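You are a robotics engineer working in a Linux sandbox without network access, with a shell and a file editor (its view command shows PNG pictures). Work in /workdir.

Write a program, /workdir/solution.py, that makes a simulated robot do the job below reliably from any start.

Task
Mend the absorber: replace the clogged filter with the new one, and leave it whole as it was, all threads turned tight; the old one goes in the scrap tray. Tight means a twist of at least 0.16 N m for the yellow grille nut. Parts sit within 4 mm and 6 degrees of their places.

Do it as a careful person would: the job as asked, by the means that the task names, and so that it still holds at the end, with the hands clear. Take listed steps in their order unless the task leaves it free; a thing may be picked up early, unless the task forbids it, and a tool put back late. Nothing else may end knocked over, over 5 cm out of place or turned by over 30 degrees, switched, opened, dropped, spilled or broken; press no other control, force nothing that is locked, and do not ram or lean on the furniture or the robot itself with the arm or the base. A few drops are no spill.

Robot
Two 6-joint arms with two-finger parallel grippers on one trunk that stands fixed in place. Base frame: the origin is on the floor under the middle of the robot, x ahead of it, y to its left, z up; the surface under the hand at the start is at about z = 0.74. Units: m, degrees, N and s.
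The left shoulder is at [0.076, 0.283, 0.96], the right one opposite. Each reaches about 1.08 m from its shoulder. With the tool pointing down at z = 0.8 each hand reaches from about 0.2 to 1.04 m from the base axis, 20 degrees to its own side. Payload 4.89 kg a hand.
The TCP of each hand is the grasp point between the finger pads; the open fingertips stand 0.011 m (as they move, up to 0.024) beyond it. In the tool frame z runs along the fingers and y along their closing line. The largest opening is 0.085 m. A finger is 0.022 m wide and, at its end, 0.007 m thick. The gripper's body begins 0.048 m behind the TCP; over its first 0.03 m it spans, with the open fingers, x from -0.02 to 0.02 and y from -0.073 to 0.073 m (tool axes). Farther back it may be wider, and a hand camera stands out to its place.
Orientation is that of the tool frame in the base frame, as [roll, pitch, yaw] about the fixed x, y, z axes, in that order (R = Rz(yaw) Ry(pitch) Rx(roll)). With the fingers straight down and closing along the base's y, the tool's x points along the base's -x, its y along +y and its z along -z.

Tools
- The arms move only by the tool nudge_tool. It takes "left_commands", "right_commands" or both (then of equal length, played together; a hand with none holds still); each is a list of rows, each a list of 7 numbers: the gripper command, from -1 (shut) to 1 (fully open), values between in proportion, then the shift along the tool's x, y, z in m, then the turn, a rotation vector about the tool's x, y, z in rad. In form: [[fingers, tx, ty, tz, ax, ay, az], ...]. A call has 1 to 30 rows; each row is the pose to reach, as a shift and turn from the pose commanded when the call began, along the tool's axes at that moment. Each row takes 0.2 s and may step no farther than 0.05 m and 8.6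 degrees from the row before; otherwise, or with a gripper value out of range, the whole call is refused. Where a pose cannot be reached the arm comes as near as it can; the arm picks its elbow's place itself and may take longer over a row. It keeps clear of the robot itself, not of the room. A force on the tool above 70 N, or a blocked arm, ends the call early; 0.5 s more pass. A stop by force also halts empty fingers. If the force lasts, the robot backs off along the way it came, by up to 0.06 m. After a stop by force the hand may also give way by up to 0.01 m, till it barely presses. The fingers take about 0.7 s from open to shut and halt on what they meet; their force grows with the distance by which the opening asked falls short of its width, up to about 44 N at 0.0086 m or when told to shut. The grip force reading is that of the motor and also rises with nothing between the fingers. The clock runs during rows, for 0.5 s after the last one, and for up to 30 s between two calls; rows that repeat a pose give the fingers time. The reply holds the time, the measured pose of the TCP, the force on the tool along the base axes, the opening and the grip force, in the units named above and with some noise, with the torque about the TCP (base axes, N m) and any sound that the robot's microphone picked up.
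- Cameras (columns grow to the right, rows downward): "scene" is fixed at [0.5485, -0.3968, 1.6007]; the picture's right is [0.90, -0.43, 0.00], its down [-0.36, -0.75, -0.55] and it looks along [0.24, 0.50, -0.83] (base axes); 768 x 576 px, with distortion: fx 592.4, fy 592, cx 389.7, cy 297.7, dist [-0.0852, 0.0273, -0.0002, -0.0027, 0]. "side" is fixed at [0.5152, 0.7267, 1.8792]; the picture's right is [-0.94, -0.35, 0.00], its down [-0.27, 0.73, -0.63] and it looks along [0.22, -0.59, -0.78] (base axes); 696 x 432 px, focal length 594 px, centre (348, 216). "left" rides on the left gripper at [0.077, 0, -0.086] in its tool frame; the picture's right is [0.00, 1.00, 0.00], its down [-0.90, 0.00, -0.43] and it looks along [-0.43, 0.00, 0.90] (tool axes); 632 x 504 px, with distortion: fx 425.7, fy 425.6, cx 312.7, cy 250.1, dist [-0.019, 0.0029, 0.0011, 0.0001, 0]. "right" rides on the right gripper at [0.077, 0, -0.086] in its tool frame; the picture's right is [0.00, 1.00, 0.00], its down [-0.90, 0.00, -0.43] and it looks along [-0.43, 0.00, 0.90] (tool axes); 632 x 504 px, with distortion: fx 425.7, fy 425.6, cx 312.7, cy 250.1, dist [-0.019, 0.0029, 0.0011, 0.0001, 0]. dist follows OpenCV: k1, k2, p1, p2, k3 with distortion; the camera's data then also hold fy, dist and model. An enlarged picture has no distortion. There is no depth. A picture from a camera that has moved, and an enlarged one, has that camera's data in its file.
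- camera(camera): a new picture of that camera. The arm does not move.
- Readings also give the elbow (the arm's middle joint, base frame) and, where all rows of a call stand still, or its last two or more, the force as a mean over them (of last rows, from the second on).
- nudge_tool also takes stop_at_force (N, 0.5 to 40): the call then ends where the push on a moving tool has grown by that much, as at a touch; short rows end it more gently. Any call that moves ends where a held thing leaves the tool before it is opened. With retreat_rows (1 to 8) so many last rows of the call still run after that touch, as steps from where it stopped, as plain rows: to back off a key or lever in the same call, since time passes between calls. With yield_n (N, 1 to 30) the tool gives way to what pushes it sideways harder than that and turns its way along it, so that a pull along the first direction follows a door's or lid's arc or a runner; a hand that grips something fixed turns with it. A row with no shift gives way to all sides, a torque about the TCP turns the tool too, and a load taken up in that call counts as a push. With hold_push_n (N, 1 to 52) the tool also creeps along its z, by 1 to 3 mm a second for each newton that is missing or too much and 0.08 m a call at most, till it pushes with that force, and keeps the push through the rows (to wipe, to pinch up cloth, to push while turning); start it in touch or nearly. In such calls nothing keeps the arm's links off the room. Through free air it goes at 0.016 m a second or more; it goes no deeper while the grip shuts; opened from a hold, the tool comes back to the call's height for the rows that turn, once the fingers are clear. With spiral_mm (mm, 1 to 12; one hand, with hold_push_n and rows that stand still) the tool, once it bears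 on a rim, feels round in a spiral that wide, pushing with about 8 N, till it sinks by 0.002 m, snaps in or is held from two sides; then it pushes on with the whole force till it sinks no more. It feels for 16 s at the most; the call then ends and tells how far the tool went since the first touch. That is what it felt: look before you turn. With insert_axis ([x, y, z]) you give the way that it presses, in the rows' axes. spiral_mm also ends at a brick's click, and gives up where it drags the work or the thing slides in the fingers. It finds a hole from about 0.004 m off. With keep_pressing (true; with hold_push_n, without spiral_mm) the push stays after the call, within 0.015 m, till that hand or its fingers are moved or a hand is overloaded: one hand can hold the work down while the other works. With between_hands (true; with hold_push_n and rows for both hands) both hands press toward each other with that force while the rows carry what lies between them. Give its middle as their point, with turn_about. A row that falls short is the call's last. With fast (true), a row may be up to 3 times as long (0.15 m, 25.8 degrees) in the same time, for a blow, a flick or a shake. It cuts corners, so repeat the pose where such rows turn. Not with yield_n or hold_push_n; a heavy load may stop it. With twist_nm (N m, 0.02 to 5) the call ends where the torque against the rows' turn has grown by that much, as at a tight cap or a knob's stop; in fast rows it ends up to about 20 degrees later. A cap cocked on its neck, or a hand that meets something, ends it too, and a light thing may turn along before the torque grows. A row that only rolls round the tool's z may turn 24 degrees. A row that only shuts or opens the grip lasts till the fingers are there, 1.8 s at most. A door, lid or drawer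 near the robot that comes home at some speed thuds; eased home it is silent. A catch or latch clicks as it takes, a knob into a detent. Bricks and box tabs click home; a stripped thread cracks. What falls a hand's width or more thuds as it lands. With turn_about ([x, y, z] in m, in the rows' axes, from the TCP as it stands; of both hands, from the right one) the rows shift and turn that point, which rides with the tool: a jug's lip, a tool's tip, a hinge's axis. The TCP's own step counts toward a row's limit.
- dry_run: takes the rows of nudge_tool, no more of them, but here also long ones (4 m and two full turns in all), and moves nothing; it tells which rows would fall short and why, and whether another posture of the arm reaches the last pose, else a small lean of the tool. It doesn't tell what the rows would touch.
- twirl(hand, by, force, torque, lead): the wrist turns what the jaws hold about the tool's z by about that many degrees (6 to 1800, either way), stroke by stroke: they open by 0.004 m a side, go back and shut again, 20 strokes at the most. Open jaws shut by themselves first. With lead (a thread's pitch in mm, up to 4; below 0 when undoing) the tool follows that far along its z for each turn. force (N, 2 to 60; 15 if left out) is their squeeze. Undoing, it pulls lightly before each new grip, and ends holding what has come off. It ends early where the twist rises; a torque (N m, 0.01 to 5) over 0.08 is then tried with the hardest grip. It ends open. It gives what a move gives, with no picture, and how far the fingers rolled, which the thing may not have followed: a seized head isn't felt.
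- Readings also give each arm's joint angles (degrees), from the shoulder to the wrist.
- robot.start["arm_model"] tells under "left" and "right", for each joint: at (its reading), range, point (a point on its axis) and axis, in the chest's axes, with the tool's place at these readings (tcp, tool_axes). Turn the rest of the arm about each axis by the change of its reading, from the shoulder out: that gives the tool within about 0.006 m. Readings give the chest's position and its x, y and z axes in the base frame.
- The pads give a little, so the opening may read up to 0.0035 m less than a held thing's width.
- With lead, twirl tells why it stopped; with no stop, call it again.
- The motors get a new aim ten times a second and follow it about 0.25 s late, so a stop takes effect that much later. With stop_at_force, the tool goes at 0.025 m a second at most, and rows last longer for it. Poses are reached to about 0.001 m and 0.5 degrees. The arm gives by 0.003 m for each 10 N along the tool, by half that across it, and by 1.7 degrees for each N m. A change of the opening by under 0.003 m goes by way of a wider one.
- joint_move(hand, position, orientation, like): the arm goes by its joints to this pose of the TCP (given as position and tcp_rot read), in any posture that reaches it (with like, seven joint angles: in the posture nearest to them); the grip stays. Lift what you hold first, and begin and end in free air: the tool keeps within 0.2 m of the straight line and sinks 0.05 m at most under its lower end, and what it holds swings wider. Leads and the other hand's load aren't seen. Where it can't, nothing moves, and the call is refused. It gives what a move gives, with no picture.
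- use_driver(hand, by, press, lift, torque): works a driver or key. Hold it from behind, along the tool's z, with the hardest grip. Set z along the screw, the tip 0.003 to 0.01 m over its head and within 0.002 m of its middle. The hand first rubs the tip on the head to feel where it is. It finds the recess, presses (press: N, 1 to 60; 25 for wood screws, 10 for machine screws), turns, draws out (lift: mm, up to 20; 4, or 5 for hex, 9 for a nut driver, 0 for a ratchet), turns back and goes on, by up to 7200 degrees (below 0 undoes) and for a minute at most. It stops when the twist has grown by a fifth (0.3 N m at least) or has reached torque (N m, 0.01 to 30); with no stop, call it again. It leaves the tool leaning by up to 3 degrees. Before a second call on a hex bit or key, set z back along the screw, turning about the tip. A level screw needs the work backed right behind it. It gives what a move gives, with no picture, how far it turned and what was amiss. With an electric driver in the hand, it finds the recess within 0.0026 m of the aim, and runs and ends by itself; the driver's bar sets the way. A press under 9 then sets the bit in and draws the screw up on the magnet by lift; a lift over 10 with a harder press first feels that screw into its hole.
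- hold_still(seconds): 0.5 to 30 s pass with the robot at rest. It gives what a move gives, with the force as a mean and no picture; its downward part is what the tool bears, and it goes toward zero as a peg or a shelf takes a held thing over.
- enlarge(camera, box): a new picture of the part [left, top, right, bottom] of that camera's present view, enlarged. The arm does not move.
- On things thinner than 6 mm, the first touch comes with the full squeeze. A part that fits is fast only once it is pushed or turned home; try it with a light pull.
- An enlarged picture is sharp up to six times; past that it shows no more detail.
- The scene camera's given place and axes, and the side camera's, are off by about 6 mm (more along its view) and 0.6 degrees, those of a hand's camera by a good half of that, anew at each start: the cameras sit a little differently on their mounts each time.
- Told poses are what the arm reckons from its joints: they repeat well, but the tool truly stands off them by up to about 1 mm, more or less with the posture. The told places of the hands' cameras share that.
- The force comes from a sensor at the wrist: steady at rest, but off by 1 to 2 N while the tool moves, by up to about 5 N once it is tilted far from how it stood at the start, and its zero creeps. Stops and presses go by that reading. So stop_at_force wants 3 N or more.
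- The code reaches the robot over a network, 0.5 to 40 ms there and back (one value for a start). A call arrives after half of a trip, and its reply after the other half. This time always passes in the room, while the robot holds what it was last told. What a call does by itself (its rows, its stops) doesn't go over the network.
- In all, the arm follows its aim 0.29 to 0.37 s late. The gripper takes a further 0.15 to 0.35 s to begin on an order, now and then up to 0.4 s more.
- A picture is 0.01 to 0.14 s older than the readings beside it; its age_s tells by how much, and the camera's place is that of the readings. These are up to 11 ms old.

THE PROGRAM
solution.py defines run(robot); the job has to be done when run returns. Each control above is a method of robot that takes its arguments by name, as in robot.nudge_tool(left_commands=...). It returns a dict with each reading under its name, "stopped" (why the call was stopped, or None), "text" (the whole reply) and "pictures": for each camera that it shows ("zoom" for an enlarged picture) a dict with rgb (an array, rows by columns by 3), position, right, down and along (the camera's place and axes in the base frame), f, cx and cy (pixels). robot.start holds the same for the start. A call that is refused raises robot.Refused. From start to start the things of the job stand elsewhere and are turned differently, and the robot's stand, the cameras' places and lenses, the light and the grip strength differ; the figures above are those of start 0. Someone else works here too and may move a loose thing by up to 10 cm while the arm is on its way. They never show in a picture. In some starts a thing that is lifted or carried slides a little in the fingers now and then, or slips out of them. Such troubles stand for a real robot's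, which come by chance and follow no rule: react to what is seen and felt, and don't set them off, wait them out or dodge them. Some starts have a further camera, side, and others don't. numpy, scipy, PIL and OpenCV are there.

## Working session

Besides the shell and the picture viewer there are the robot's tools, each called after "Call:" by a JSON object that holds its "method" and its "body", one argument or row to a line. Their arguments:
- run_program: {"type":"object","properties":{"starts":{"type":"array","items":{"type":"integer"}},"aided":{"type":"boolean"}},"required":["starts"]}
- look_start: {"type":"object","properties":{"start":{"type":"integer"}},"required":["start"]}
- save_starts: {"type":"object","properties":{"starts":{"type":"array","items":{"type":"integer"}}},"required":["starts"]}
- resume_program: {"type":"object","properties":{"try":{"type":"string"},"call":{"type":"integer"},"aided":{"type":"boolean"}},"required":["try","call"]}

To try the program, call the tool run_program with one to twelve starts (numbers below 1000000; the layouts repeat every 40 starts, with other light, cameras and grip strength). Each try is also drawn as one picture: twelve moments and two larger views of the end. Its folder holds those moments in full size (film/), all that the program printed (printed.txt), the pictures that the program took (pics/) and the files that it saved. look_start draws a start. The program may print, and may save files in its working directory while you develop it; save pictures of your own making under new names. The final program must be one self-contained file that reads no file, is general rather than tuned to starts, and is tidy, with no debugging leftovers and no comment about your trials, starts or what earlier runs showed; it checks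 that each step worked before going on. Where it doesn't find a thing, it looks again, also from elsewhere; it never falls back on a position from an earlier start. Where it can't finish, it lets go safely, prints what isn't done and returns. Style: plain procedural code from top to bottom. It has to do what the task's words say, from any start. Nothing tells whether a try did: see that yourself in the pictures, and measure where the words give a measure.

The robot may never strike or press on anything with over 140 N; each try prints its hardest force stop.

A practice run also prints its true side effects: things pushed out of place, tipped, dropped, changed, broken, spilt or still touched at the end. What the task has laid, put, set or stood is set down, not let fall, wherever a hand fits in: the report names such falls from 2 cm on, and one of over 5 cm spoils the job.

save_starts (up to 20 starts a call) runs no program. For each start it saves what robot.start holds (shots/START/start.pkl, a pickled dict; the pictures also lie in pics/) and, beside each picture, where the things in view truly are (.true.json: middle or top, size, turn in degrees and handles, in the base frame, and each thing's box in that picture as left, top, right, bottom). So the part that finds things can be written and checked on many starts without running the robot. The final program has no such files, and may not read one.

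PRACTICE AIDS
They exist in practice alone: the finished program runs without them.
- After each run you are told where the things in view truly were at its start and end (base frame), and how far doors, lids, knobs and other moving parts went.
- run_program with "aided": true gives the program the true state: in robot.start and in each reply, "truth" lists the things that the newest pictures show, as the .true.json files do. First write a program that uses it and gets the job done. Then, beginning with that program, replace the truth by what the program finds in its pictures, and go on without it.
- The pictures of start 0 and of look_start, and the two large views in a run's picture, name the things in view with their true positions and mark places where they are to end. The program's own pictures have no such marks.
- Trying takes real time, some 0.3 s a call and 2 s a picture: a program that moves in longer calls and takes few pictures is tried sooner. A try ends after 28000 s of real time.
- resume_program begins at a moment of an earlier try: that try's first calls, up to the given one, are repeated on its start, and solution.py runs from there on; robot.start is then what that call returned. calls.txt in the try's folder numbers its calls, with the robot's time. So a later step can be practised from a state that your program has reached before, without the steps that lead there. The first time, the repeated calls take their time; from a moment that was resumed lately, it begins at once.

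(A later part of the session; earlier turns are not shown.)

View /workdir/tmp/m.jpg

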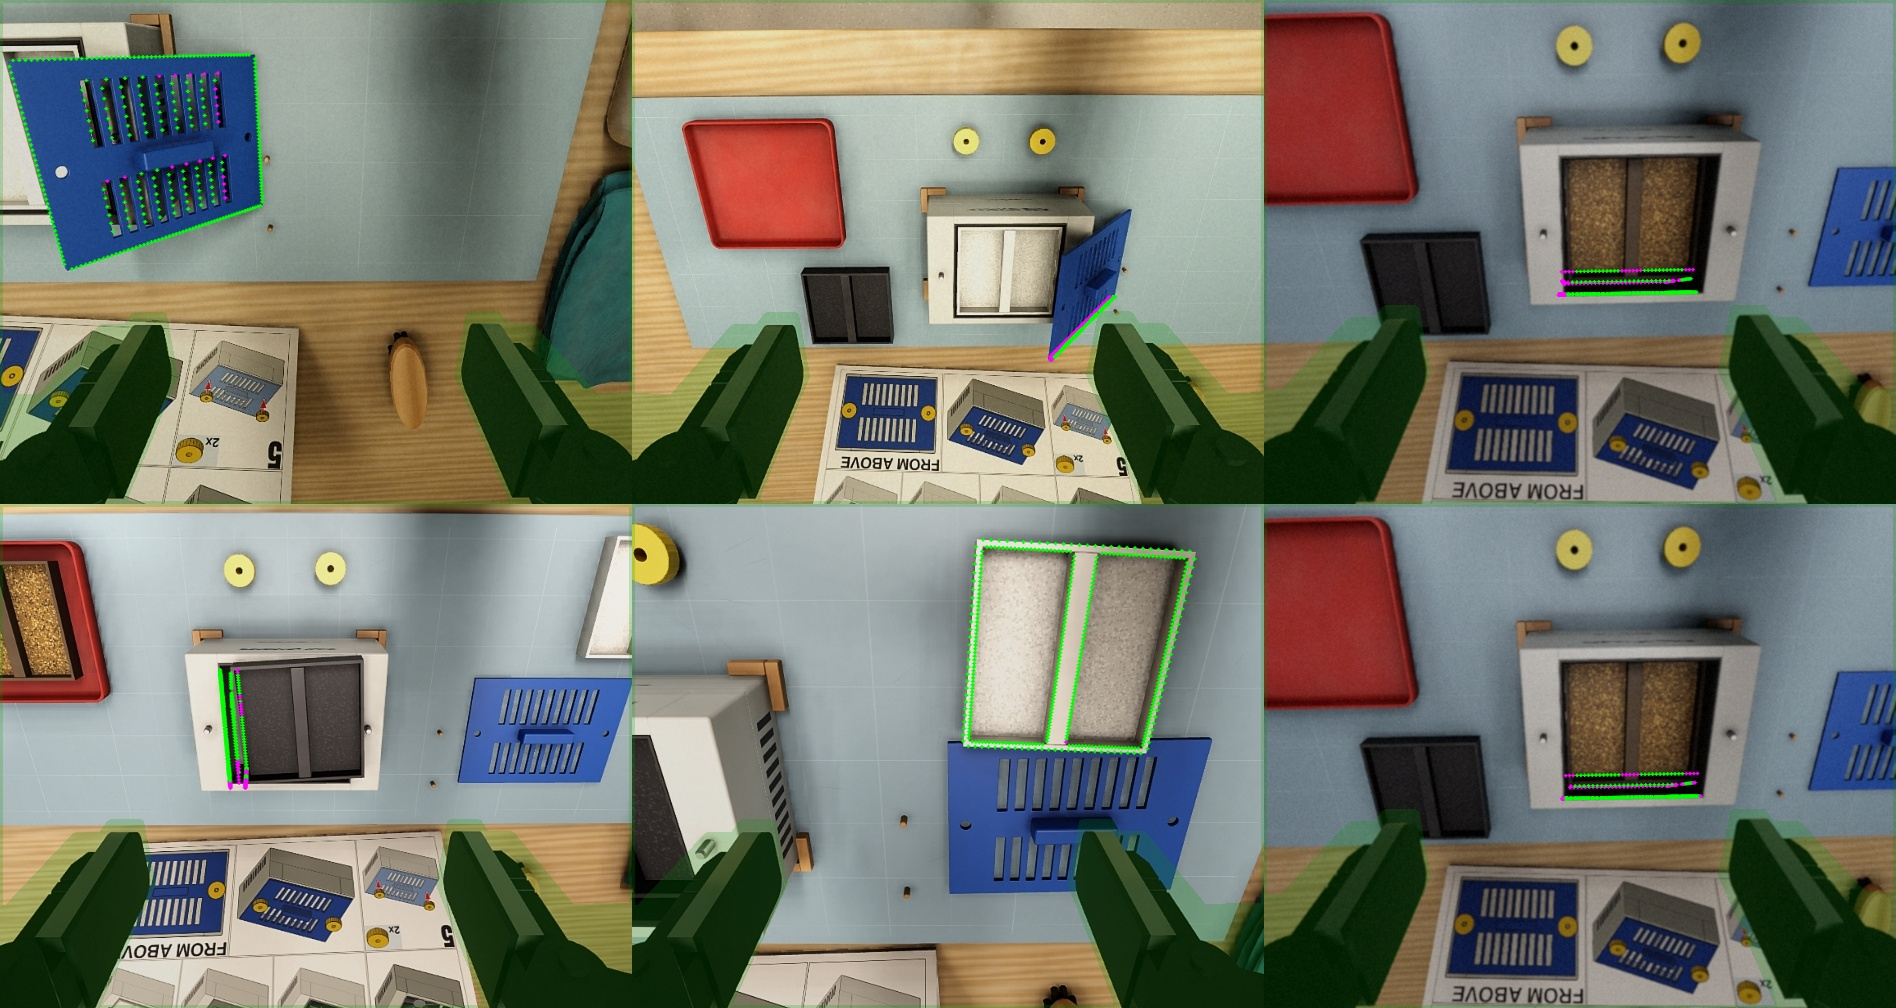

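```bash
cd /workdir; wc -l src/*; cat src/a_geom.py src/b_vision.py
```

```text
   94 src/a_geom.py
  326 src/b_vision.py
  159 src/c_arm.py
  169 src/d_find.py
   99 src/dev_shim.py
  142 src/e_plan.py
  362 src/f_hands.py
 1351 total
"""Replace the clogged filter of the fume absorber and put the absorber together again.

Poses are 4 x 4 matrices in the base frame. Every part has its origin in the middle of its top
face, z up; a filter's bar runs along its x, the grille's handle along its y. Parts are found by
fitting their edges to the hand cameras' pictures, and every grip, landing and thread is felt.
"""
from itertools import product

import cv2
import numpy as np
from scipy.optimize import least_squares
from scipy.spatial.transform import Rotation

inv = np.linalg.inv

# Sizes in m. Heights count from the top of the housing.
MAT = -0.075
TRAY_FLOOR = MAT + 0.004
POCKET_FLOOR = -0.037
STUD_TOP = 0.0112
STUD_SPAN = 0.073
PLATE = 0.004
FILTER_HEIGHT = 0.018
NUT_HEIGHT = 0.016
HANDLE_HEIGHT = 0.016
PITCH = 0.001
HOUSING_ABOVE_TABLE = 0.087
TABLE = 0.74

TIGHT = 0.29  # N m, well above the 0.16 that is asked and below what the fingers can hold

S = {}  # what the program knows about the robot and the parts


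class Trouble(Exception):
    """A step did not work out; the message says what was seen or felt."""


# ---------------------------------------------------------------- poses

def frame(x=0.0, y=0.0, z=0.0, yaw=0.0):
    c, s = np.cos(np.radians(yaw)), np.sin(np.radians(yaw))
    return np.array([[c, -s, 0, x], [s, c, 0, y], [0, 0, 1, z], [0, 0, 0, 1.0]])


def motion(shift=(0, 0, 0), turn=(0, 0, 0)):
    """A shift and a turn (rotation vector, degrees) as a matrix."""
    pose = frame(*shift)
    pose[:3, :3] = Rotation.from_rotvec(np.array(turn, float), degrees=True).as_matrix()
    return pose


DOWN = motion(turn=(0, 180, 0))


def carry(pose, points):
    return np.asarray(points) @ pose[:3, :3].T + pose[:3, 3]


def raised(pose, height):
    return frame(z=height) @ pose


def turned(pose, turn, pivot):
    """The pose turned about a point by a rotation vector in base axes."""
    return motion(pivot, turn) @ frame(*-np.asarray(pivot)) @ pose


def wrap(angle, period=360.0):
    return (angle + period / 2) % period - period / 2


def lean_and_yaw(pose):
    """Split an orientation into a yaw and, after it, a lean about a level axis (degrees)."""
    up = pose[:3, 2]
    axis = np.cross([0, 0, 1], up)
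    sine = np.linalg.norm(axis)
    lean = axis / max(sine, 1e-9) * np.degrees(np.arctan2(sine, up[2]))
    flat = motion(turn=-lean) @ pose
    return lean, np.degrees(np.arctan2(flat[1, 0], flat[0, 0]))


def yaw_of(pose):
    return lean_and_yaw(pose)[1]


def tilt_of(pose):
    return np.degrees(np.arccos(np.clip(pose[2, 2], -1, 1)))


def gap(a, b):
    """The level distance between two poses."""
    return np.linalg.norm(a[:2, 3] - b[:2, 3])


# ---------------------------------------------------------------- what the parts look like

def rim(x, y, half_x, half_y, step=0.003):
    """Samples along a rectangle, one row each: the point and the way out."""
    rows = []
    for nx, ny, out, half in ((1, 0, half_x, half_y), (-1, 0, half_x, half_y),
                              (0, 1, half_y, half_x), (0, -1, half_y, half_x)):
        count = max(1, round(2 * half / step) - 1)
        for t in (np.arange(count) - (count - 1) / 2) * step:
            rows.append([x + nx * out + abs(ny) * t, y + ny * out + abs(nx) * t, 0, nx, ny, 0])
    return np.array(rows)


def ring(radius, count):
    angle = np.arange(count) * 2 * np.pi / count
    out = np.stack([np.cos(angle), np.sin(angle), 0 * angle], 1)
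    return np.hstack([radius * out, out])


def hole(outline):
    return outline * [1, 1, 1, -1, -1, -1]


def edge(outline, sign, hidden=0.0, seen=0.0):
    """An outline with how it shows in a picture.

    sign is 1 where the part's colour channel falls on the way out, -1 where it rises, and half of
    that where it mostly does so. hidden and seen are the depth of the edge under the top where the
    camera does not see the wall and where it does; nan leaves it out there.
    """
    return np.hstack([outline, np.tile([sign, hidden, seen], (len(outline), 1))])


def pads(step):
    return hole(np.vstack([rim(0, y, 0.0521, 0.0232, step) for y in (-0.0289, 0.0289)]))


def black_filter(pad_sign):
    return [edge(rim(0, 0, 0.055, 0.055), -0.5, 0, FILTER_HEIGHT), edge(pads(0.004), pad_sign, 0, np.nan),
            edge(pads(0.004), 1, np.nan, 0), edge(pads(0.004), -1, np.nan, 0.011)]


SLOTS = hole(np.vstack([rim(x, 0.012 * k, 0.02, 0.0035, 0.006) for x in (-0.031, 0.031) for k in range(-4, 5)]))
NUT = dict(channel="yellow", period=0, height=NUT_HEIGHT, half=(0.014, 0.014),
           edges=[edge(ring(0.0138, 48), 1, 0, 0.009), edge(hole(ring(0.0031, 20)), 1)])
FILTER = dict(period=180, height=FILTER_HEIGHT, half=(0.055, 0.055))
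SHAPES = {
    "left nut": NUT,
    "right nut": NUT,
    "grille": dict(channel="blue", period=180, height=PLATE, half=(0.063, 0.085),
                   edges=[edge(rim(0, 0, 0.063, 0.085), 1, 0, PLATE), edge(SLOTS, 1, 0, np.nan)]),
    "dust filter": dict(FILTER, channel="white",
                        edges=[edge(rim(0, 0, 0.0553, 0.0553, 0.004), 1), edge(pads(0.002), 1)]),
    "clogged filter": dict(FILTER, channel="black", edges=black_filter(-0.5)),
    "new filter": dict(FILTER, channel="black", edges=black_filter(0.5)),
    "tray": dict(channel="red", period=180, height=0.022, half=(0.075, 0.08), hollow=0.067,
                 edges=[edge(rim(0, 0, 0.075, 0.08), 1, 0.001, 0.01)]),
    "housing": dict(channel="white", period=180, height=-MAT, half=(0.068, 0.088), hollow=0.05,
                    edges=[edge(hole(rim(0, 0, 0.0597, 0.0597, 0.002)), 1)]),
    "stud": dict(channel="steel", period=0, half=(0.003, 0.003), edges=[edge(ring(0.002, 24), 1)]),
}


def channel(view, name):
    """A picture of one quality, scaled so that the edges of the parts are steps of 0.1 to 1."""
    if name not in view:
        r, g, b = np.moveaxis(cv2.GaussianBlur(view["rgb"].astype(np.float32), (0, 0), 0.8), 2, 0)
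        total = r + g + b + 60
        view["white"] = 1.5 * total / np.percentile(total, 90)
        view["steel"] = r / (np.percentile(r, 90) + 1)
        view["black"] = 0.7 * np.log(total - 20)
        view["blue"] = 3 * (b - r) / total
        view["brown"] = 3 * (np.minimum(r, g) - b) / total
        view["yellow"] = np.maximum(np.minimum(r, g) - b, 0) / 150
        view["red"] = 2 * (r - g) / total
    return view[name]


# ---------------------------------------------------------------- cameras

def eye_of(picture):
    eye = frame(*picture["position"])
    eye[:3, :3] = Rotation.from_matrix(np.array([picture[k] for k in ("right", "down", "along")]).T).as_matrix()
    return eye


def true_eye(view):
    return view["eye"] @ S["mount"].get(view["hand"], np.eye(4))


def project(view, points):
    local = carry(inv(true_eye(view)), points)
    depth = np.maximum(local[..., 2], 1e-3)
    x, y = np.clip(local[..., 0] / depth, -1.5, 1.5), np.clip(local[..., 1] / depth, -1.5, 1.5)
    k1, k2, p1, p2, k3 = view.get("dist", np.zeros(5))
    r2 = x * x + y * y
    scale = 1 + r2 * (k1 + r2 * (k2 + r2 * k3))
    u = x * scale + 2 * p1 * x * y + p2 * (r2 + 2 * x * x)
    v = y * scale + 2 * p2 * x * y + p1 * (r2 + 2 * y * y)
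    return np.stack([view["f"] * u + view["cx"], view.get("fy", view["f"]) * v + view["cy"]], -1)


def sample(image, pixels, border=cv2.BORDER_REPLICATE):
    pixels = pixels.astype(np.float32)
    return cv2.remap(image, pixels[..., 0], pixels[..., 1], cv2.INTER_LINEAR, borderMode=border)


def fingertip(opening):
    """How far the fingertips stand beyond the TCP at this opening."""
    return np.interp(opening, [0, 0.015, 0.03, 0.043, 0.06, 0.085], [0.0232, 0.0231, 0.0226, 0.0214, 0.0185, 0.011])


def hide(view, corners, margin=3):
    """Mark what lies behind a convex body as hidden."""
    outline = cv2.convexHull(project(view, corners).round().astype(np.int32))
    cv2.fillConvexPoly(view["clear"], outline, 0)
    cv2.polylines(view["clear"], [outline], True, 0, 2 * margin)


def make_view(picture, hand, at, opening):
    """A picture from a hand at a pose, with a mask of the pixels that the fingers leave clear."""
    view = dict(picture, hand=hand, at=at, eye=at @ S["eye in hand"][hand])
    view["clear"] = np.pad(np.ones(np.array(picture["rgb"].shape[:2]) - 6, np.float32), 3)
    half, tip = opening / 2, fingertip(opening)
    links = [(0.011, [(half, tip), (half + 0.008, tip), (half, tip - 0.04), (half + 0.008, tip - 0.04)]),
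             (0.012, [(half + 0.004, tip - 0.007), (half + 0.014, tip - 0.007),
                      (half + 0.002, tip - 0.06), (half + 0.018, tip - 0.06)]),
             (0.016, [(half + 0.002, tip - 0.036), (half + 0.032, tip - 0.036),
                      (0.002 + half / 3, -0.065), (0.07, -0.05)])]
    for side, (width, outline) in product((-1, 1), links):
        corners = [(x, side * y, -z) for x in (-width, width) for y, z in outline]
        hide(view, carry(at, corners), 3 if hand in S["mount"] else 16)
    return view


# ---------------------------------------------------------------- fitting edges

STEADY = 2  # an edge's step has to be so many times its unevenness along the edge


def shown_edges(view, shape, pose):
    """The edge samples that show from where the camera is, each at the depth at which it shows."""
    edges = np.vstack(SHAPES[shape]["edges"])
    facing = ((carry(inv(pose), true_eye(view)[:3, 3]) - edges[:, :3]) * edges[:, 3:6]).sum(1) > 0
    edges[:, 2] = -np.where(facing, edges[:, 8], edges[:, 7])
    return edges[~np.isnan(edges[:, 2])]


def match_edges(view, shape, pose, reach):
    """Seek the edge samples in view within so many pixels: points, pixels found, normals, weights."""
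    edges = shown_edges(view, shape, pose)
    pixels = project(view, carry(pose, edges[:, :3]))
    seen = sample(view["clear"], pixels[None], cv2.BORDER_CONSTANT)[0] > 0.99
    edges, pixels = edges[seen], pixels[seen]
    if not seen.any():
        return edges[:, :3], pixels, pixels, np.zeros(0)
    along = project(view, carry(pose, edges[:, :3] + 1e-4 * np.cross(edges[:, 3:6], [0, 0, 1]))) - pixels
    along /= np.linalg.norm(along, axis=1, keepdims=True) + 1e-12
    normals = along[:, ::-1] * [1, -1] * np.sign(edges[:, 6:7])
    steps = np.arange(-reach - 1.0, reach + 1.01, 0.5)
    line = pixels[:, None] + steps[None, :, None] * normals[:, None]
    image = channel(view, SHAPES[shape]["channel"])
    spread = (-4, -2, 0, 2, 4) if SHAPES[shape]["period"] else (-1, 0, 1)
    profiles = np.array([sample(image, line + k * along[:, None]) for k in spread])
    falls = profiles[..., :-2] - profiles[..., 2:]
    fall = np.where(np.abs(edges[:, 6:7]) < 1, np.abs(falls.mean(0)), falls.mean(0))
    fall *= sample(view["clear"], line[:, 1:-1]) > 0.99
    steps = steps[1:-1]
    peaks = (fall[:, 1:-1] >= fall[:, :-2]) & (fall[:, 1:-1] > fall[:, 2:]) & (fall > STEADY * falls.std(0))[:, 1:-1]
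    merit = peaks * fall[:, 1:-1] / (1 + (steps[1:-1] / reach) ** 2)
    rows, best = np.arange(len(edges)), merit.argmax(1) + 1
    before, top, after = fall[rows, best - 1], fall[rows, best], fall[rows, best + 1]
    offset = steps[best] + 0.5 * np.clip(0.5 * (before - after) / np.minimum(before - 2 * top + after, -1e-9), -1, 1)
    weights = np.clip((top - 0.008) / 0.025, 0, 1) * (merit.max(1) > 0)
    return edges[:, :3], pixels + offset[:, None] * normals, normals, weights


def misfit(view, pose, match):
    points, found, normals, weights = match
    return ((project(view, carry(pose, points)) - found) * normals).sum(1) * weights


def agreement(view, shape, pose):
    """The share of the edge samples in view that lie on an edge, and the share that is in view."""
    slack = 0.9 + 0.0003 * view["f"] / np.linalg.norm(pose[:3, 3] - view["eye"][:3, 3])
    match = match_edges(view, shape, pose, slack + 2)
    good = (match[3] > 0.2) & (np.abs(misfit(view, pose, match)) < slack * match[3])
    return good.sum() / max(len(good), 1), len(good) / len(shown_edges(view, shape, pose))


FLAT = (30, 30, 0, 0, 0, 30)  # how far a pose may give, in mm and degrees along the part's axes
LOOSE = (30, 30, 10, 10, 10, 30)


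def nudged(pose, change):
    return pose @ motion(change[:3] * 1e-3, change[3:])


def fit(views, shape, pose, give=FLAT, reaches=(7, 5, 4, 2.5, 2.5)):
    """Draw a part's pose onto the edges in one or more pictures."""
    def misfits(change):
        moved = nudged(pose, change * give)
        return np.concatenate([misfit(view, moved, match) for view, match in zip(views, matches)] + [change])

    give = np.array(give, float) * [1, 1, 1, 1, 1, SHAPES[shape]["period"] > 0]
    change = np.zeros(6)
    for reach in reaches:
        matches = [match_edges(view, shape, nudged(pose, change * give), reach) for view in views]
        change = least_squares(misfits, change, loss="cauchy", f_scale=reach / 4, x_scale=0.03, max_nfev=25).x
    return nudged(pose, change * give)


def search(view, shape, around, radius, count=3):
    """The likeliest level poses of a part at the height of a pose, within a radius of it."""
    cell = max(0.0015 if SHAPES[shape]["period"] else 0.001, radius / 200)
    size = int(np.hypot(*SHAPES[shape]["half"]) / cell) + 2
    ticks = np.arange(-int(radius / cell) - size, int(radius / cell) + size + 1) * cell
    plane = np.stack(np.broadcast_arrays(ticks[:, None], ticks[None, :], 0.0), -1) + around[:3, 3]
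    pixels = project(view, plane)
    image = cv2.GaussianBlur(sample(channel(view, SHAPES[shape]["channel"]), pixels), (0, 0), 0.8)
    clear = cv2.erode(sample(view["clear"], pixels, cv2.BORDER_CONSTANT), np.ones((3, 3))) > 0.99
    slopes = np.array(np.gradient(image))
    slopes *= clear / (np.hypot(*slopes) + 0.04)
    edges = np.vstack(SHAPES[shape]["edges"])
    edges = edges[np.nanmin(edges[:, 7:], axis=1) < 0.002]
    best, best_yaw = np.full(image.shape, -np.inf, np.float32), np.zeros(image.shape)
    for yaw in np.arange(0, max(SHAPES[shape]["period"], 1), 2.0):
        turn = frame(yaw=yaw)
        rows, columns = (carry(turn, edges[:, :3])[:, :2] / cell).round().astype(int).T + size
        score = 0
        for slope, fall in zip(slopes, (carry(turn, edges[:, 3:6])[:, :2] * np.sign(edges[:, 6:7])).T):
            kernel = np.zeros((2 * size + 1,) * 2, np.float32)
            np.add.at(kernel, (rows, columns), -fall)
            score = score + cv2.filter2D(slope, -1, kernel, borderType=cv2.BORDER_CONSTANT)
        best_yaw[score > best] = yaw
        best = np.maximum(best, score)
    best[np.hypot(ticks[:, None], ticks[None, :]) > radius] = -np.inf
    poses = []
    while len(poses) < count and best.max() > 0:
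        row, column = np.unravel_index(best.argmax(), best.shape)
        poses.append(frame(*plane[row, column], best_yaw[row, column]))
        best[max(row - 4, 0):row + 5, max(column - 4, 0):column + 5] = -np.inf
    return poses



# ---------------------------------------------------------------- parts that have fallen

WAYS = 16  # directions in a picture that edges are sorted by


def corners(shape):
    half_x, half_y = SHAPES[shape]["half"]
    return np.array(list(product((-half_x, half_x), (-half_y, half_y), (0, -SHAPES[shape]["height"]))))


def edge_maps(view, shape, reach):
    """For each direction, how clearly an edge that falls that way runs within so many pixels."""
    slopes = np.array(np.gradient(cv2.GaussianBlur(channel(view, SHAPES[shape]["channel"]), (0, 0), 0.7)))
    slopes *= view["clear"] / (np.hypot(*slopes) + 0.01)
    maps = []
    for angle in np.arange(WAYS) * 2 * np.pi / WAYS:
        fall = np.maximum(-np.cos(angle) * slopes[1] - np.sin(angle) * slopes[0], 0).astype(np.float32) ** 6
        stroke = cv2.line(np.zeros((15, 15), np.float32), *(np.round(7 + np.outer((7, -7), (-np.sin(angle), np.cos(angle)))).astype(int)), 1)
        fall = cv2.filter2D(fall, -1, stroke / stroke.sum()) ** 2
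        maps.append(cv2.GaussianBlur(cv2.dilate(fall, np.ones((2 * reach + 1,) * 2)), (0, 0), reach / 2))
    return np.array(maps)


def rough_merits(view, shape, poses, maps, count):
    """For many poses at once: how much of so many edge samples the maps bear out."""
    edges = np.vstack(SHAPES[shape]["edges"])
    edges = edges[np.linspace(0, len(edges) - 1, count).astype(int)]
    turns, places = poses[:, :3, :3], poses[:, None, :3, 3]
    eyes = (true_eye(view)[:3, 3] - places) @ turns
    depths = np.where(((eyes - edges[:, :3]) * edges[:, 3:6]).sum(2) > 0, edges[:, 8], edges[:, 7])
    points = edges[:, :3] @ turns.transpose(0, 2, 1) + places - np.nan_to_num(depths)[..., None] * poses[:, None, :3, 2]
    pixels = project(view, points)
    along = project(view, points + 1e-3 * np.cross(edges[:, 3:6], [0, 0, 1]) @ turns.transpose(0, 2, 1)) - pixels
    ways = (np.arctan2(-along[..., 0], along[..., 1]) * WAYS / (2 * np.pi) + WAYS / 2 * (edges[:, 6] < 0)).round().astype(int)
    u, v = np.moveaxis(np.clip(pixels, 0, np.array(maps.shape[:0:-1]) - 1).round().astype(int), 2, 0)
    found = np.maximum(maps[ways % WAYS, v, u], maps[(ways + WAYS // 2) % WAYS, v, u] * (np.abs(edges[:, 6]) < 1))
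    shown = ~np.isnan(depths)
    return (found * shown).sum(1) / shown.sum(1)


def scatter(shape, around, radius, count):
    """Random poses, level or leaning, in which a part may have come to rest within a radius of a pose."""
    chance = S["chance"]
    tilts = chance.uniform(0, 70, count) * (chance.random(count) < 0.85)
    poses = np.tile(np.eye(4), (count, 1, 1))
    poses[:, :3, :3] = Rotation.from_euler("zxz", np.column_stack([chance.uniform(0, 360, count), tilts, chance.uniform(0, 360, count)]), degrees=True).as_matrix()
    poses[:, :2, 3] = around[:2, 3] + chance.uniform(-radius, radius, (count, 2))
    floors = S["level"] + MAT * np.minimum(chance.uniform(-0.1, 2, count), 1)
    poses[:, 2, 3] = floors - (poses[:, 2, :3] @ corners(shape).T).min(1)
    return poses


def shaken(view, poses, size):
    """The poses, each moved at random by about so many mm and degrees, and most along the line of sight."""
    steps = S["chance"].normal(0, size, (len(poses), 7))
    sight = poses[:, :3, 3] - true_eye(view)[:3, 3]
    moved = poses.copy()
    moved[:, :3, :3] = poses[:, :3, :3] @ Rotation.from_rotvec(steps[:, :3] * (1.5, 1.5, 0.8), degrees=True).as_matrix()
    moved[:, :3, 3] += 0.0008 * steps[:, 3:6] + 0.01 * steps[:, 6:] * sight
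    return moved


def search_fallen(view, shape, around, radius):
    """The likeliest poses of a part, level or leaning: the best of many random ones, improved step by step."""
    maps = edge_maps(view, shape, 6)
    poses = []
    for _ in range(20):
        some = scatter(shape, around, radius, 20000)
        poses.append(some[rough_merits(view, shape, some, maps, 40).argsort()[-100:]])
    poses = np.vstack(poses)
    for reach, keep in ((5, 400), (3, 80), (1, 6)):
        maps = edge_maps(view, shape, reach)
        merits = rough_merits(view, shape, poses, maps, 90)
        for _ in range(60000 // max(len(poses), 300)):
            moved = shaken(view, poses, S["chance"].uniform(0.15, 0.6) * (reach + 1))
            new = rough_merits(view, shape, moved, maps, 90)
            poses[new > merits], merits = moved[new > merits], np.maximum(merits, new)
        poses = poses[merits.argsort()[::-1][:keep]]
    return list(poses)
```

```bash
cd /workdir; cat src/c_arm.py src/d_find.py
```

```text
# ---------------------------------------------------------------- moving the arms

SIDE = {"left": 1, "right": -1}
OPEN = 0.085
ROLL_LIMIT = 150  # degrees either way that the last joint is used for
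CRUISE = 0.07  # the TCP's height over the housing at which a held part clears everything


def order(control, **arguments):
    reply = getattr(S["robot"], control)(**arguments)
    S["readings"].update(reply)
    return reply


def hand_pose(hand):
    """The TCP's pose, with z pointing back up the tool and the camera on the side of -x."""
    pose = frame(*S["readings"][hand + "_position"])
    pose[:3, :3] = Rotation.from_euler("xyz", S["readings"][hand + "_tcp_rot"], degrees=True).as_matrix()
    return pose @ DOWN


def opening(hand):
    return S["readings"][hand + "_grip_width"]


def gripping(hand, width):
    return max(width - 0.0035, 0.0005) < opening(hand) < width + 0.004


def posture(hand, poses):
    """For one pose or many: the heading of the arm's plane, and how much farther the arm could stretch."""
    up = poses[..., :3, 2]
    wrist = poses[..., :3, 3] + 0.242 * up - S["shoulder"][hand]
    x, y = wrist[..., 0], wrist[..., 1]
    heading = np.arctan2(y, x) + SIDE[hand] * np.arcsin(0.134 / np.maximum(np.hypot(x, y), 0.134))
    across = np.stack([-np.sin(heading), np.cos(heading), 0 * heading], -1)
    link = np.cross(across, up)
    span = wrist - 0.1 * link / np.linalg.norm(link, axis=-1, keepdims=True)
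    span -= across * (span * across).sum(-1, keepdims=True)
    return np.degrees(heading), 0.817 - np.linalg.norm(span, axis=-1)


def wrist_yaw(hand, pose):
    """The pose's yaw, counted so that the last joint stays inside its range."""
    heading = posture(hand, pose)[0]
    return heading + wrap(yaw_of(pose) - heading)


def within_reach(hand, pose, spare=0.006):
    """The pose, drawn in toward the shoulder as far as the arm needs."""
    for _ in range(3):
        way = S["shoulder"][hand][:2] - pose[:2, 3]
        pose = frame(*way / np.linalg.norm(way) * max(spare - posture(hand, pose)[1], 0)) @ pose
    return pose


def play(hand, rows, **stops):
    """Play shifts and turns along the tool's axes; tells why they were stopped, if they were."""
    fingers = 2 * S["fingers"][hand] / OPEN - 1
    reply = order("nudge_tool", **{hand + "_commands": [[fingers, *map(float, row)] for row in rows]}, **stops)
    held = S["held"].get(hand)
    if held and not gripping(hand, held["width"]):
        raise Trouble(f"the {held['name']} has slipped out of the fingers")
    return reply["stopped"]


def set_fingers(hand, width):
    S["fingers"][hand] = width
    play(hand, np.zeros((3, 6)))


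def press(hand, depth=0.0):
    """Push along the tool by so much and stand still; gives the mean force on it."""
    play(hand, [(0, 0, depth, 0, 0, 0)] * 3)
    return np.array(S["readings"].get(hand + "_mean force", S["readings"][hand + "_ft_force"]))


def roll(hand, angle, axis=(0, 0), **stops):
    """Roll about a line along the tool through axis (x, y), clockwise from above for a positive angle."""
    count = int(abs(angle) / 23) + 1
    rows = [(0, 0, 0, 0, 0, np.radians(angle) * k / count) for k in range(1, count + 1)]
    return play(hand, rows, turn_about=[-float(axis[0]), float(axis[1]), 0.0], **stops)


def line(hand, start, goal, pace):
    """Poses from start to goal, no more than pace apart."""
    ends = []
    for pose in (start, goal):
        yaw = wrist_yaw(hand, pose)
        lean = Rotation.from_matrix((frame(yaw=-yaw) @ pose)[:3, :3]).as_rotvec(degrees=True)
        ends.append(np.array([*pose[:3, 3], yaw, *lean]))
    change = ends[1] - ends[0]
    count = int(max(np.linalg.norm(change[:3]) / pace, (abs(change[3]) + np.linalg.norm(change[4:])) / 8)) + 1
    return [frame(*p[:4]) @ motion(turn=p[4:]) for p in np.linspace(*ends, count + 1)[1:]]


def follow(hand, poses, **stops):
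    for first in range(0, len(poses), 22):
        start = inv(hand_pose(hand) @ DOWN)
        steps = [start @ pose @ DOWN for pose in poses[first:first + 22]]
        stopped = play(hand, [(*s[:3, 3], *Rotation.from_matrix(s[:3, :3]).as_rotvec()) for s in steps], **stops)
        if stopped:
            return stopped
    return None


def move(hand, goal, pace=0.02):
    stopped = follow(hand, line(hand, hand_pose(hand), goal, pace) + [goal])
    if stopped:
        raise Trouble(f"the {hand} hand was stopped: {stopped}")


def feel(hand, goal, force=4, pace=0.002):
    """Go slowly toward a pose; tells whether something was touched on the way."""
    return bool(follow(hand, line(hand, hand_pose(hand), goal, pace), stop_at_force=force))


def fly(hand, goal):
    """Go up, across and down to a pose."""
    start = hand_pose(hand)
    safe = S["level"] + (CRUISE if S["held"].get(hand) else CRUISE + 0.02)
    first, last = (raised(pose, max(safe - pose[2, 3], 0)) for pose in (start, goal))
    if gap(start, goal) < 0.01 and abs(wrist_yaw(hand, start) - wrist_yaw(hand, goal)) < 10:
        return move(hand, goal)
    poses = []
    for a, b in ((start, first), (first, last), (last, goal)):
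        if not np.allclose(a, b):
            poses += line(hand, a, b, 0.03 if S["held"].get(hand) else 0.04) + [b]
    stopped = follow(hand, [within_reach(hand, pose) for pose in poses[:-1]] + [goal])
    if stopped:
        raise Trouble(f"the {hand} hand was stopped: {stopped}")


def rest(hand):
    """Take a hand back to its own side, high over the table."""
    goal = frame(*S["shoulder"][hand] + (0.44, 0.03 * SIDE[hand], 0.09))
    if gap(hand_pose(hand), goal) > 0.02:
        fly(hand, goal)


def travel(hand, goal):
    """Take a hand to a pose, with the other one out of its way."""
    rest("right" if hand == "left" else "left")
    fly(hand, goal)


def picture(hand):
    taken = order("camera", camera=hand)["pictures"][hand]
    return make_view(taken, hand, hand_pose(hand), opening(hand))


def look(hand, at, height, yaw=0.0):
    """A picture from an empty hand, taken about so high over a pose."""
    S["fingers"][hand] = OPEN
    z = max(at[2, 3] + height, S["level"] + CRUISE + 0.02)
    travel(hand, within_reach(hand, frame(*at[:2, 3], z, yaw), 0.015))
    return picture(hand)


# ---------------------------------------------------------------- finding things

SURE = 0.65  # the merit from which a picture counts as showing a part


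def filter_kind(view, pose):
    """Which of the three filters lies there, by the colour of its pad."""
    x, y = np.meshgrid(np.linspace(-0.04, 0.04, 9), [-0.04, -0.03, -0.02, 0.02, 0.03, 0.04])
    pad = project(view, carry(pose, np.stack([x, y, 0 * x - 0.011], -1)))
    bar = project(view, carry(pose, np.stack([x, y / 15, 0 * x], -1)))
    if np.median(sample(channel(view, "brown"), pad)) > np.median(sample(channel(view, "brown"), bar)) + 0.08:
        return "clogged filter"
    return "dust filter" if np.median(sample(channel(view, "white"), pad)) > 1.05 else "new filter"


def merit(view, name, pose):
    """How well a picture bears out that the part is there: 0 not at all, 1 fully."""
    if "filter" in name and filter_kind(view, pose) != name:
        return 0
    share, in_view = agreement(view, name, pose)
    return share * min(1, in_view / 0.6)


def resting_heights(name):
    """The heights at which a part's top can come to lie level, the likeliest first."""
    floors = [MAT] if name == "housing" else [MAT, 0, -HOUSING_ABOVE_TABLE]
    heights = [S["level"] + floor + SHAPES[name]["height"] for floor in floors]
    if name in S["parts"]:
        last = S["parts"][name][2, 3]
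        heights = [last] + [height for height in heights if abs(height - last) > 0.003]
    return heights


def recognise(view, name, around, radius, give=FLAT, least=SURE):
    """The pose of a part that a picture shows within a radius of a pose, or None."""
    twins = [pose for other, pose in S["parts"].items() if other != name and SHAPES[other] is SHAPES[name]]
    best = None
    for rank, height in enumerate(resting_heights(name)):
        guesses = search(view, name, frame(*around[:2, 3], height), radius)
        for guess in guesses if rank else [around] + guesses:
            pose = fit([view], name, guess, give)
            worth = merit(view, name, pose) - 0.08 * (rank > 0)
            if worth > least and all(gap(pose, twin) > 0.02 for twin in twins):
                best, least = pose, worth
        if least > 0.8:
            break
    return best


def sweep():
    """Pictures from high up that, between them, cover the table within the arms' reach."""
    for x in (0.72, 0.45, 0.9):
        for y in (0.15, -0.25, 0.5):
            below = frame(x, y, S["level"] + MAT)
            yield look("left" if y > 0 else "right", below, 0.4), frame(x=0.1) @ below


def remember(name, pose):
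    """Note a part's pose; of the turns that look alike, the one nearest to its last is taken."""
    if pose[:3, 0] @ S["parts"].get(name, frame())[:3, 0] < 0:
        pose = pose @ frame(yaw=180)
    S["parts"][name] = pose
    return pose


def overviews(hand, last):
    """Wider pictures in which to seek a part, each with where and how far: near its last place, then all round."""
    for height, yaw in ((0.28, 0), (0.2, 90), (0.2, -90)):
        yield look(hand, last, height, yaw), last, 0.25
    for view, around in sweep():
        yield view, around, 0.4


def nearer_hand(pose):
    spare = {hand: posture(hand, frame(*pose[:3, 3]))[1] for hand in SIDE}
    return "left" if spare["left"] > min(-0.04, spare["right"]) else "right"


def look_closely(name, guess, hand, yaw):
    hand = hand or nearer_hand(guess)
    return recognise(look(hand, guess, 0.12, yaw), name, guess, 0.12)


def locate(name, hand=None, yaw=0.0):
    """Find a part with a hand's camera, from close by, and note its pose."""
    last = S["parts"][name]
    pose = look_closely(name, last, hand, yaw)
    if pose is None:
        for view, around, radius in overviews(hand or nearer_hand(last), last):
            guess = recognise(view, name, around, radius, least=0.4)
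            pose = None if guess is None else look_closely(name, guess, hand, yaw)
            if pose is not None:
                break
        else:
            raise Trouble(f"the {name} is not to be seen")
    return remember(name, pose)


def solve_mount(hand, views, give):
    """Fit the error of a camera's mount, and with it the grille's pose, to pictures of the grille."""
    matches = []
    for view in views:
        pose = recognise(view, "grille", S["parts"]["grille"], 0.03, LOOSE, 0.5)
        if pose is not None:
            matches.append((view, match_edges(view, "grille", fit([view], "grille", pose, LOOSE), 2.5)))

    def misfits(change):
        S["mount"][hand] = nudged(np.eye(4), change[:6] * (3.5, 3.5, 5, 0.35, 0.35, 0.35))
        grille = nudged(S["parts"]["grille"], change[6:] * give)
        return np.concatenate([0.15 * misfit(view, grille, match) for view, match in matches] + [change])

    change = least_squares(misfits, np.zeros(12), x_scale=0.1).x
    misfits(change)
    grille = nudged(S["parts"]["grille"], change[6:] * give)
    if len(matches) < 3 or max(np.abs(misfit(view, grille, match)).mean() for view, match in matches) > 1.2:
        del S["mount"][hand]
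        raise Trouble(f"the {hand} camera's pictures of the grille do not agree")
    return grille


def calibrate(hand, give):
    """Picture the grille with the hand turned three ways, which shows how the camera really sits."""
    grille = S["parts"]["grille"]
    heading, spare = posture(hand, raised(grille, 0.1))
    spread = np.degrees(np.arcsin(0.08 / max(0.015 - spare, 0.08)))  # less where the hand looks on from afar
    for turn in (0, 0.3, -0.3):
        views = [look(hand, grille, height, heading + spread * (side + turn))
                 for side, height in ((0, 0.2), (0, 0.1), (-1, 0.1), (1, 0.1))]
        try:
            return solve_mount(hand, views, give), views
        except Trouble as trouble:
            reason = trouble
    raise reason


def touch_handle():
    """Feel the height of the grille's handle with shut fingers; gives the height of the housing."""
    top = raised(S["parts"]["grille"], HANDLE_HEIGHT + fingertip(0))
    top = frame(*top[:3, 3], posture("left", top)[0])
    S["fingers"]["left"] = 0
    travel("left", raised(top, 0.015))
    set_fingers("left", 0)
    touched = feel("left", raised(top, -0.012))
    press("left", 0.0005)
    height = hand_pose("left")[2, 3] - fingertip(0) - HANDLE_HEIGHT - PLATE
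    move("left", raised(top, 0.04))
    if not touched:
        raise Trouble("the grille's handle is not where the pictures show it")
    return height


def find_absorber():
    for view, around in sweep():
        pose = recognise(view, "grille", around, 0.4, LOOSE, 0.4)
        if pose is not None:
            pose = recognise(look("left", pose, 0.2), "grille", pose, 0.05, LOOSE, 0.55)
        if pose is not None:
            break
    else:
        raise Trouble("the absorber is not to be seen")
    remember("grille", frame(*pose[:3, 3], yaw_of(pose)))
    S["parts"]["grille"], views = calibrate("left", (30, 30, 30, 0, 0, 30))
    S["level"] = touch_handle()
    S["parts"]["grille"][2, 3] = S["level"] + PLATE
    S["parts"]["grille"] = solve_mount("left", views, (30, 30, 0, 0, 0, 30))
    calibrate("right", (1, 1, 0.5, 0, 0, 0.3))
    S["parts"]["housing"] = raised(S["parts"]["grille"], -PLATE)
```

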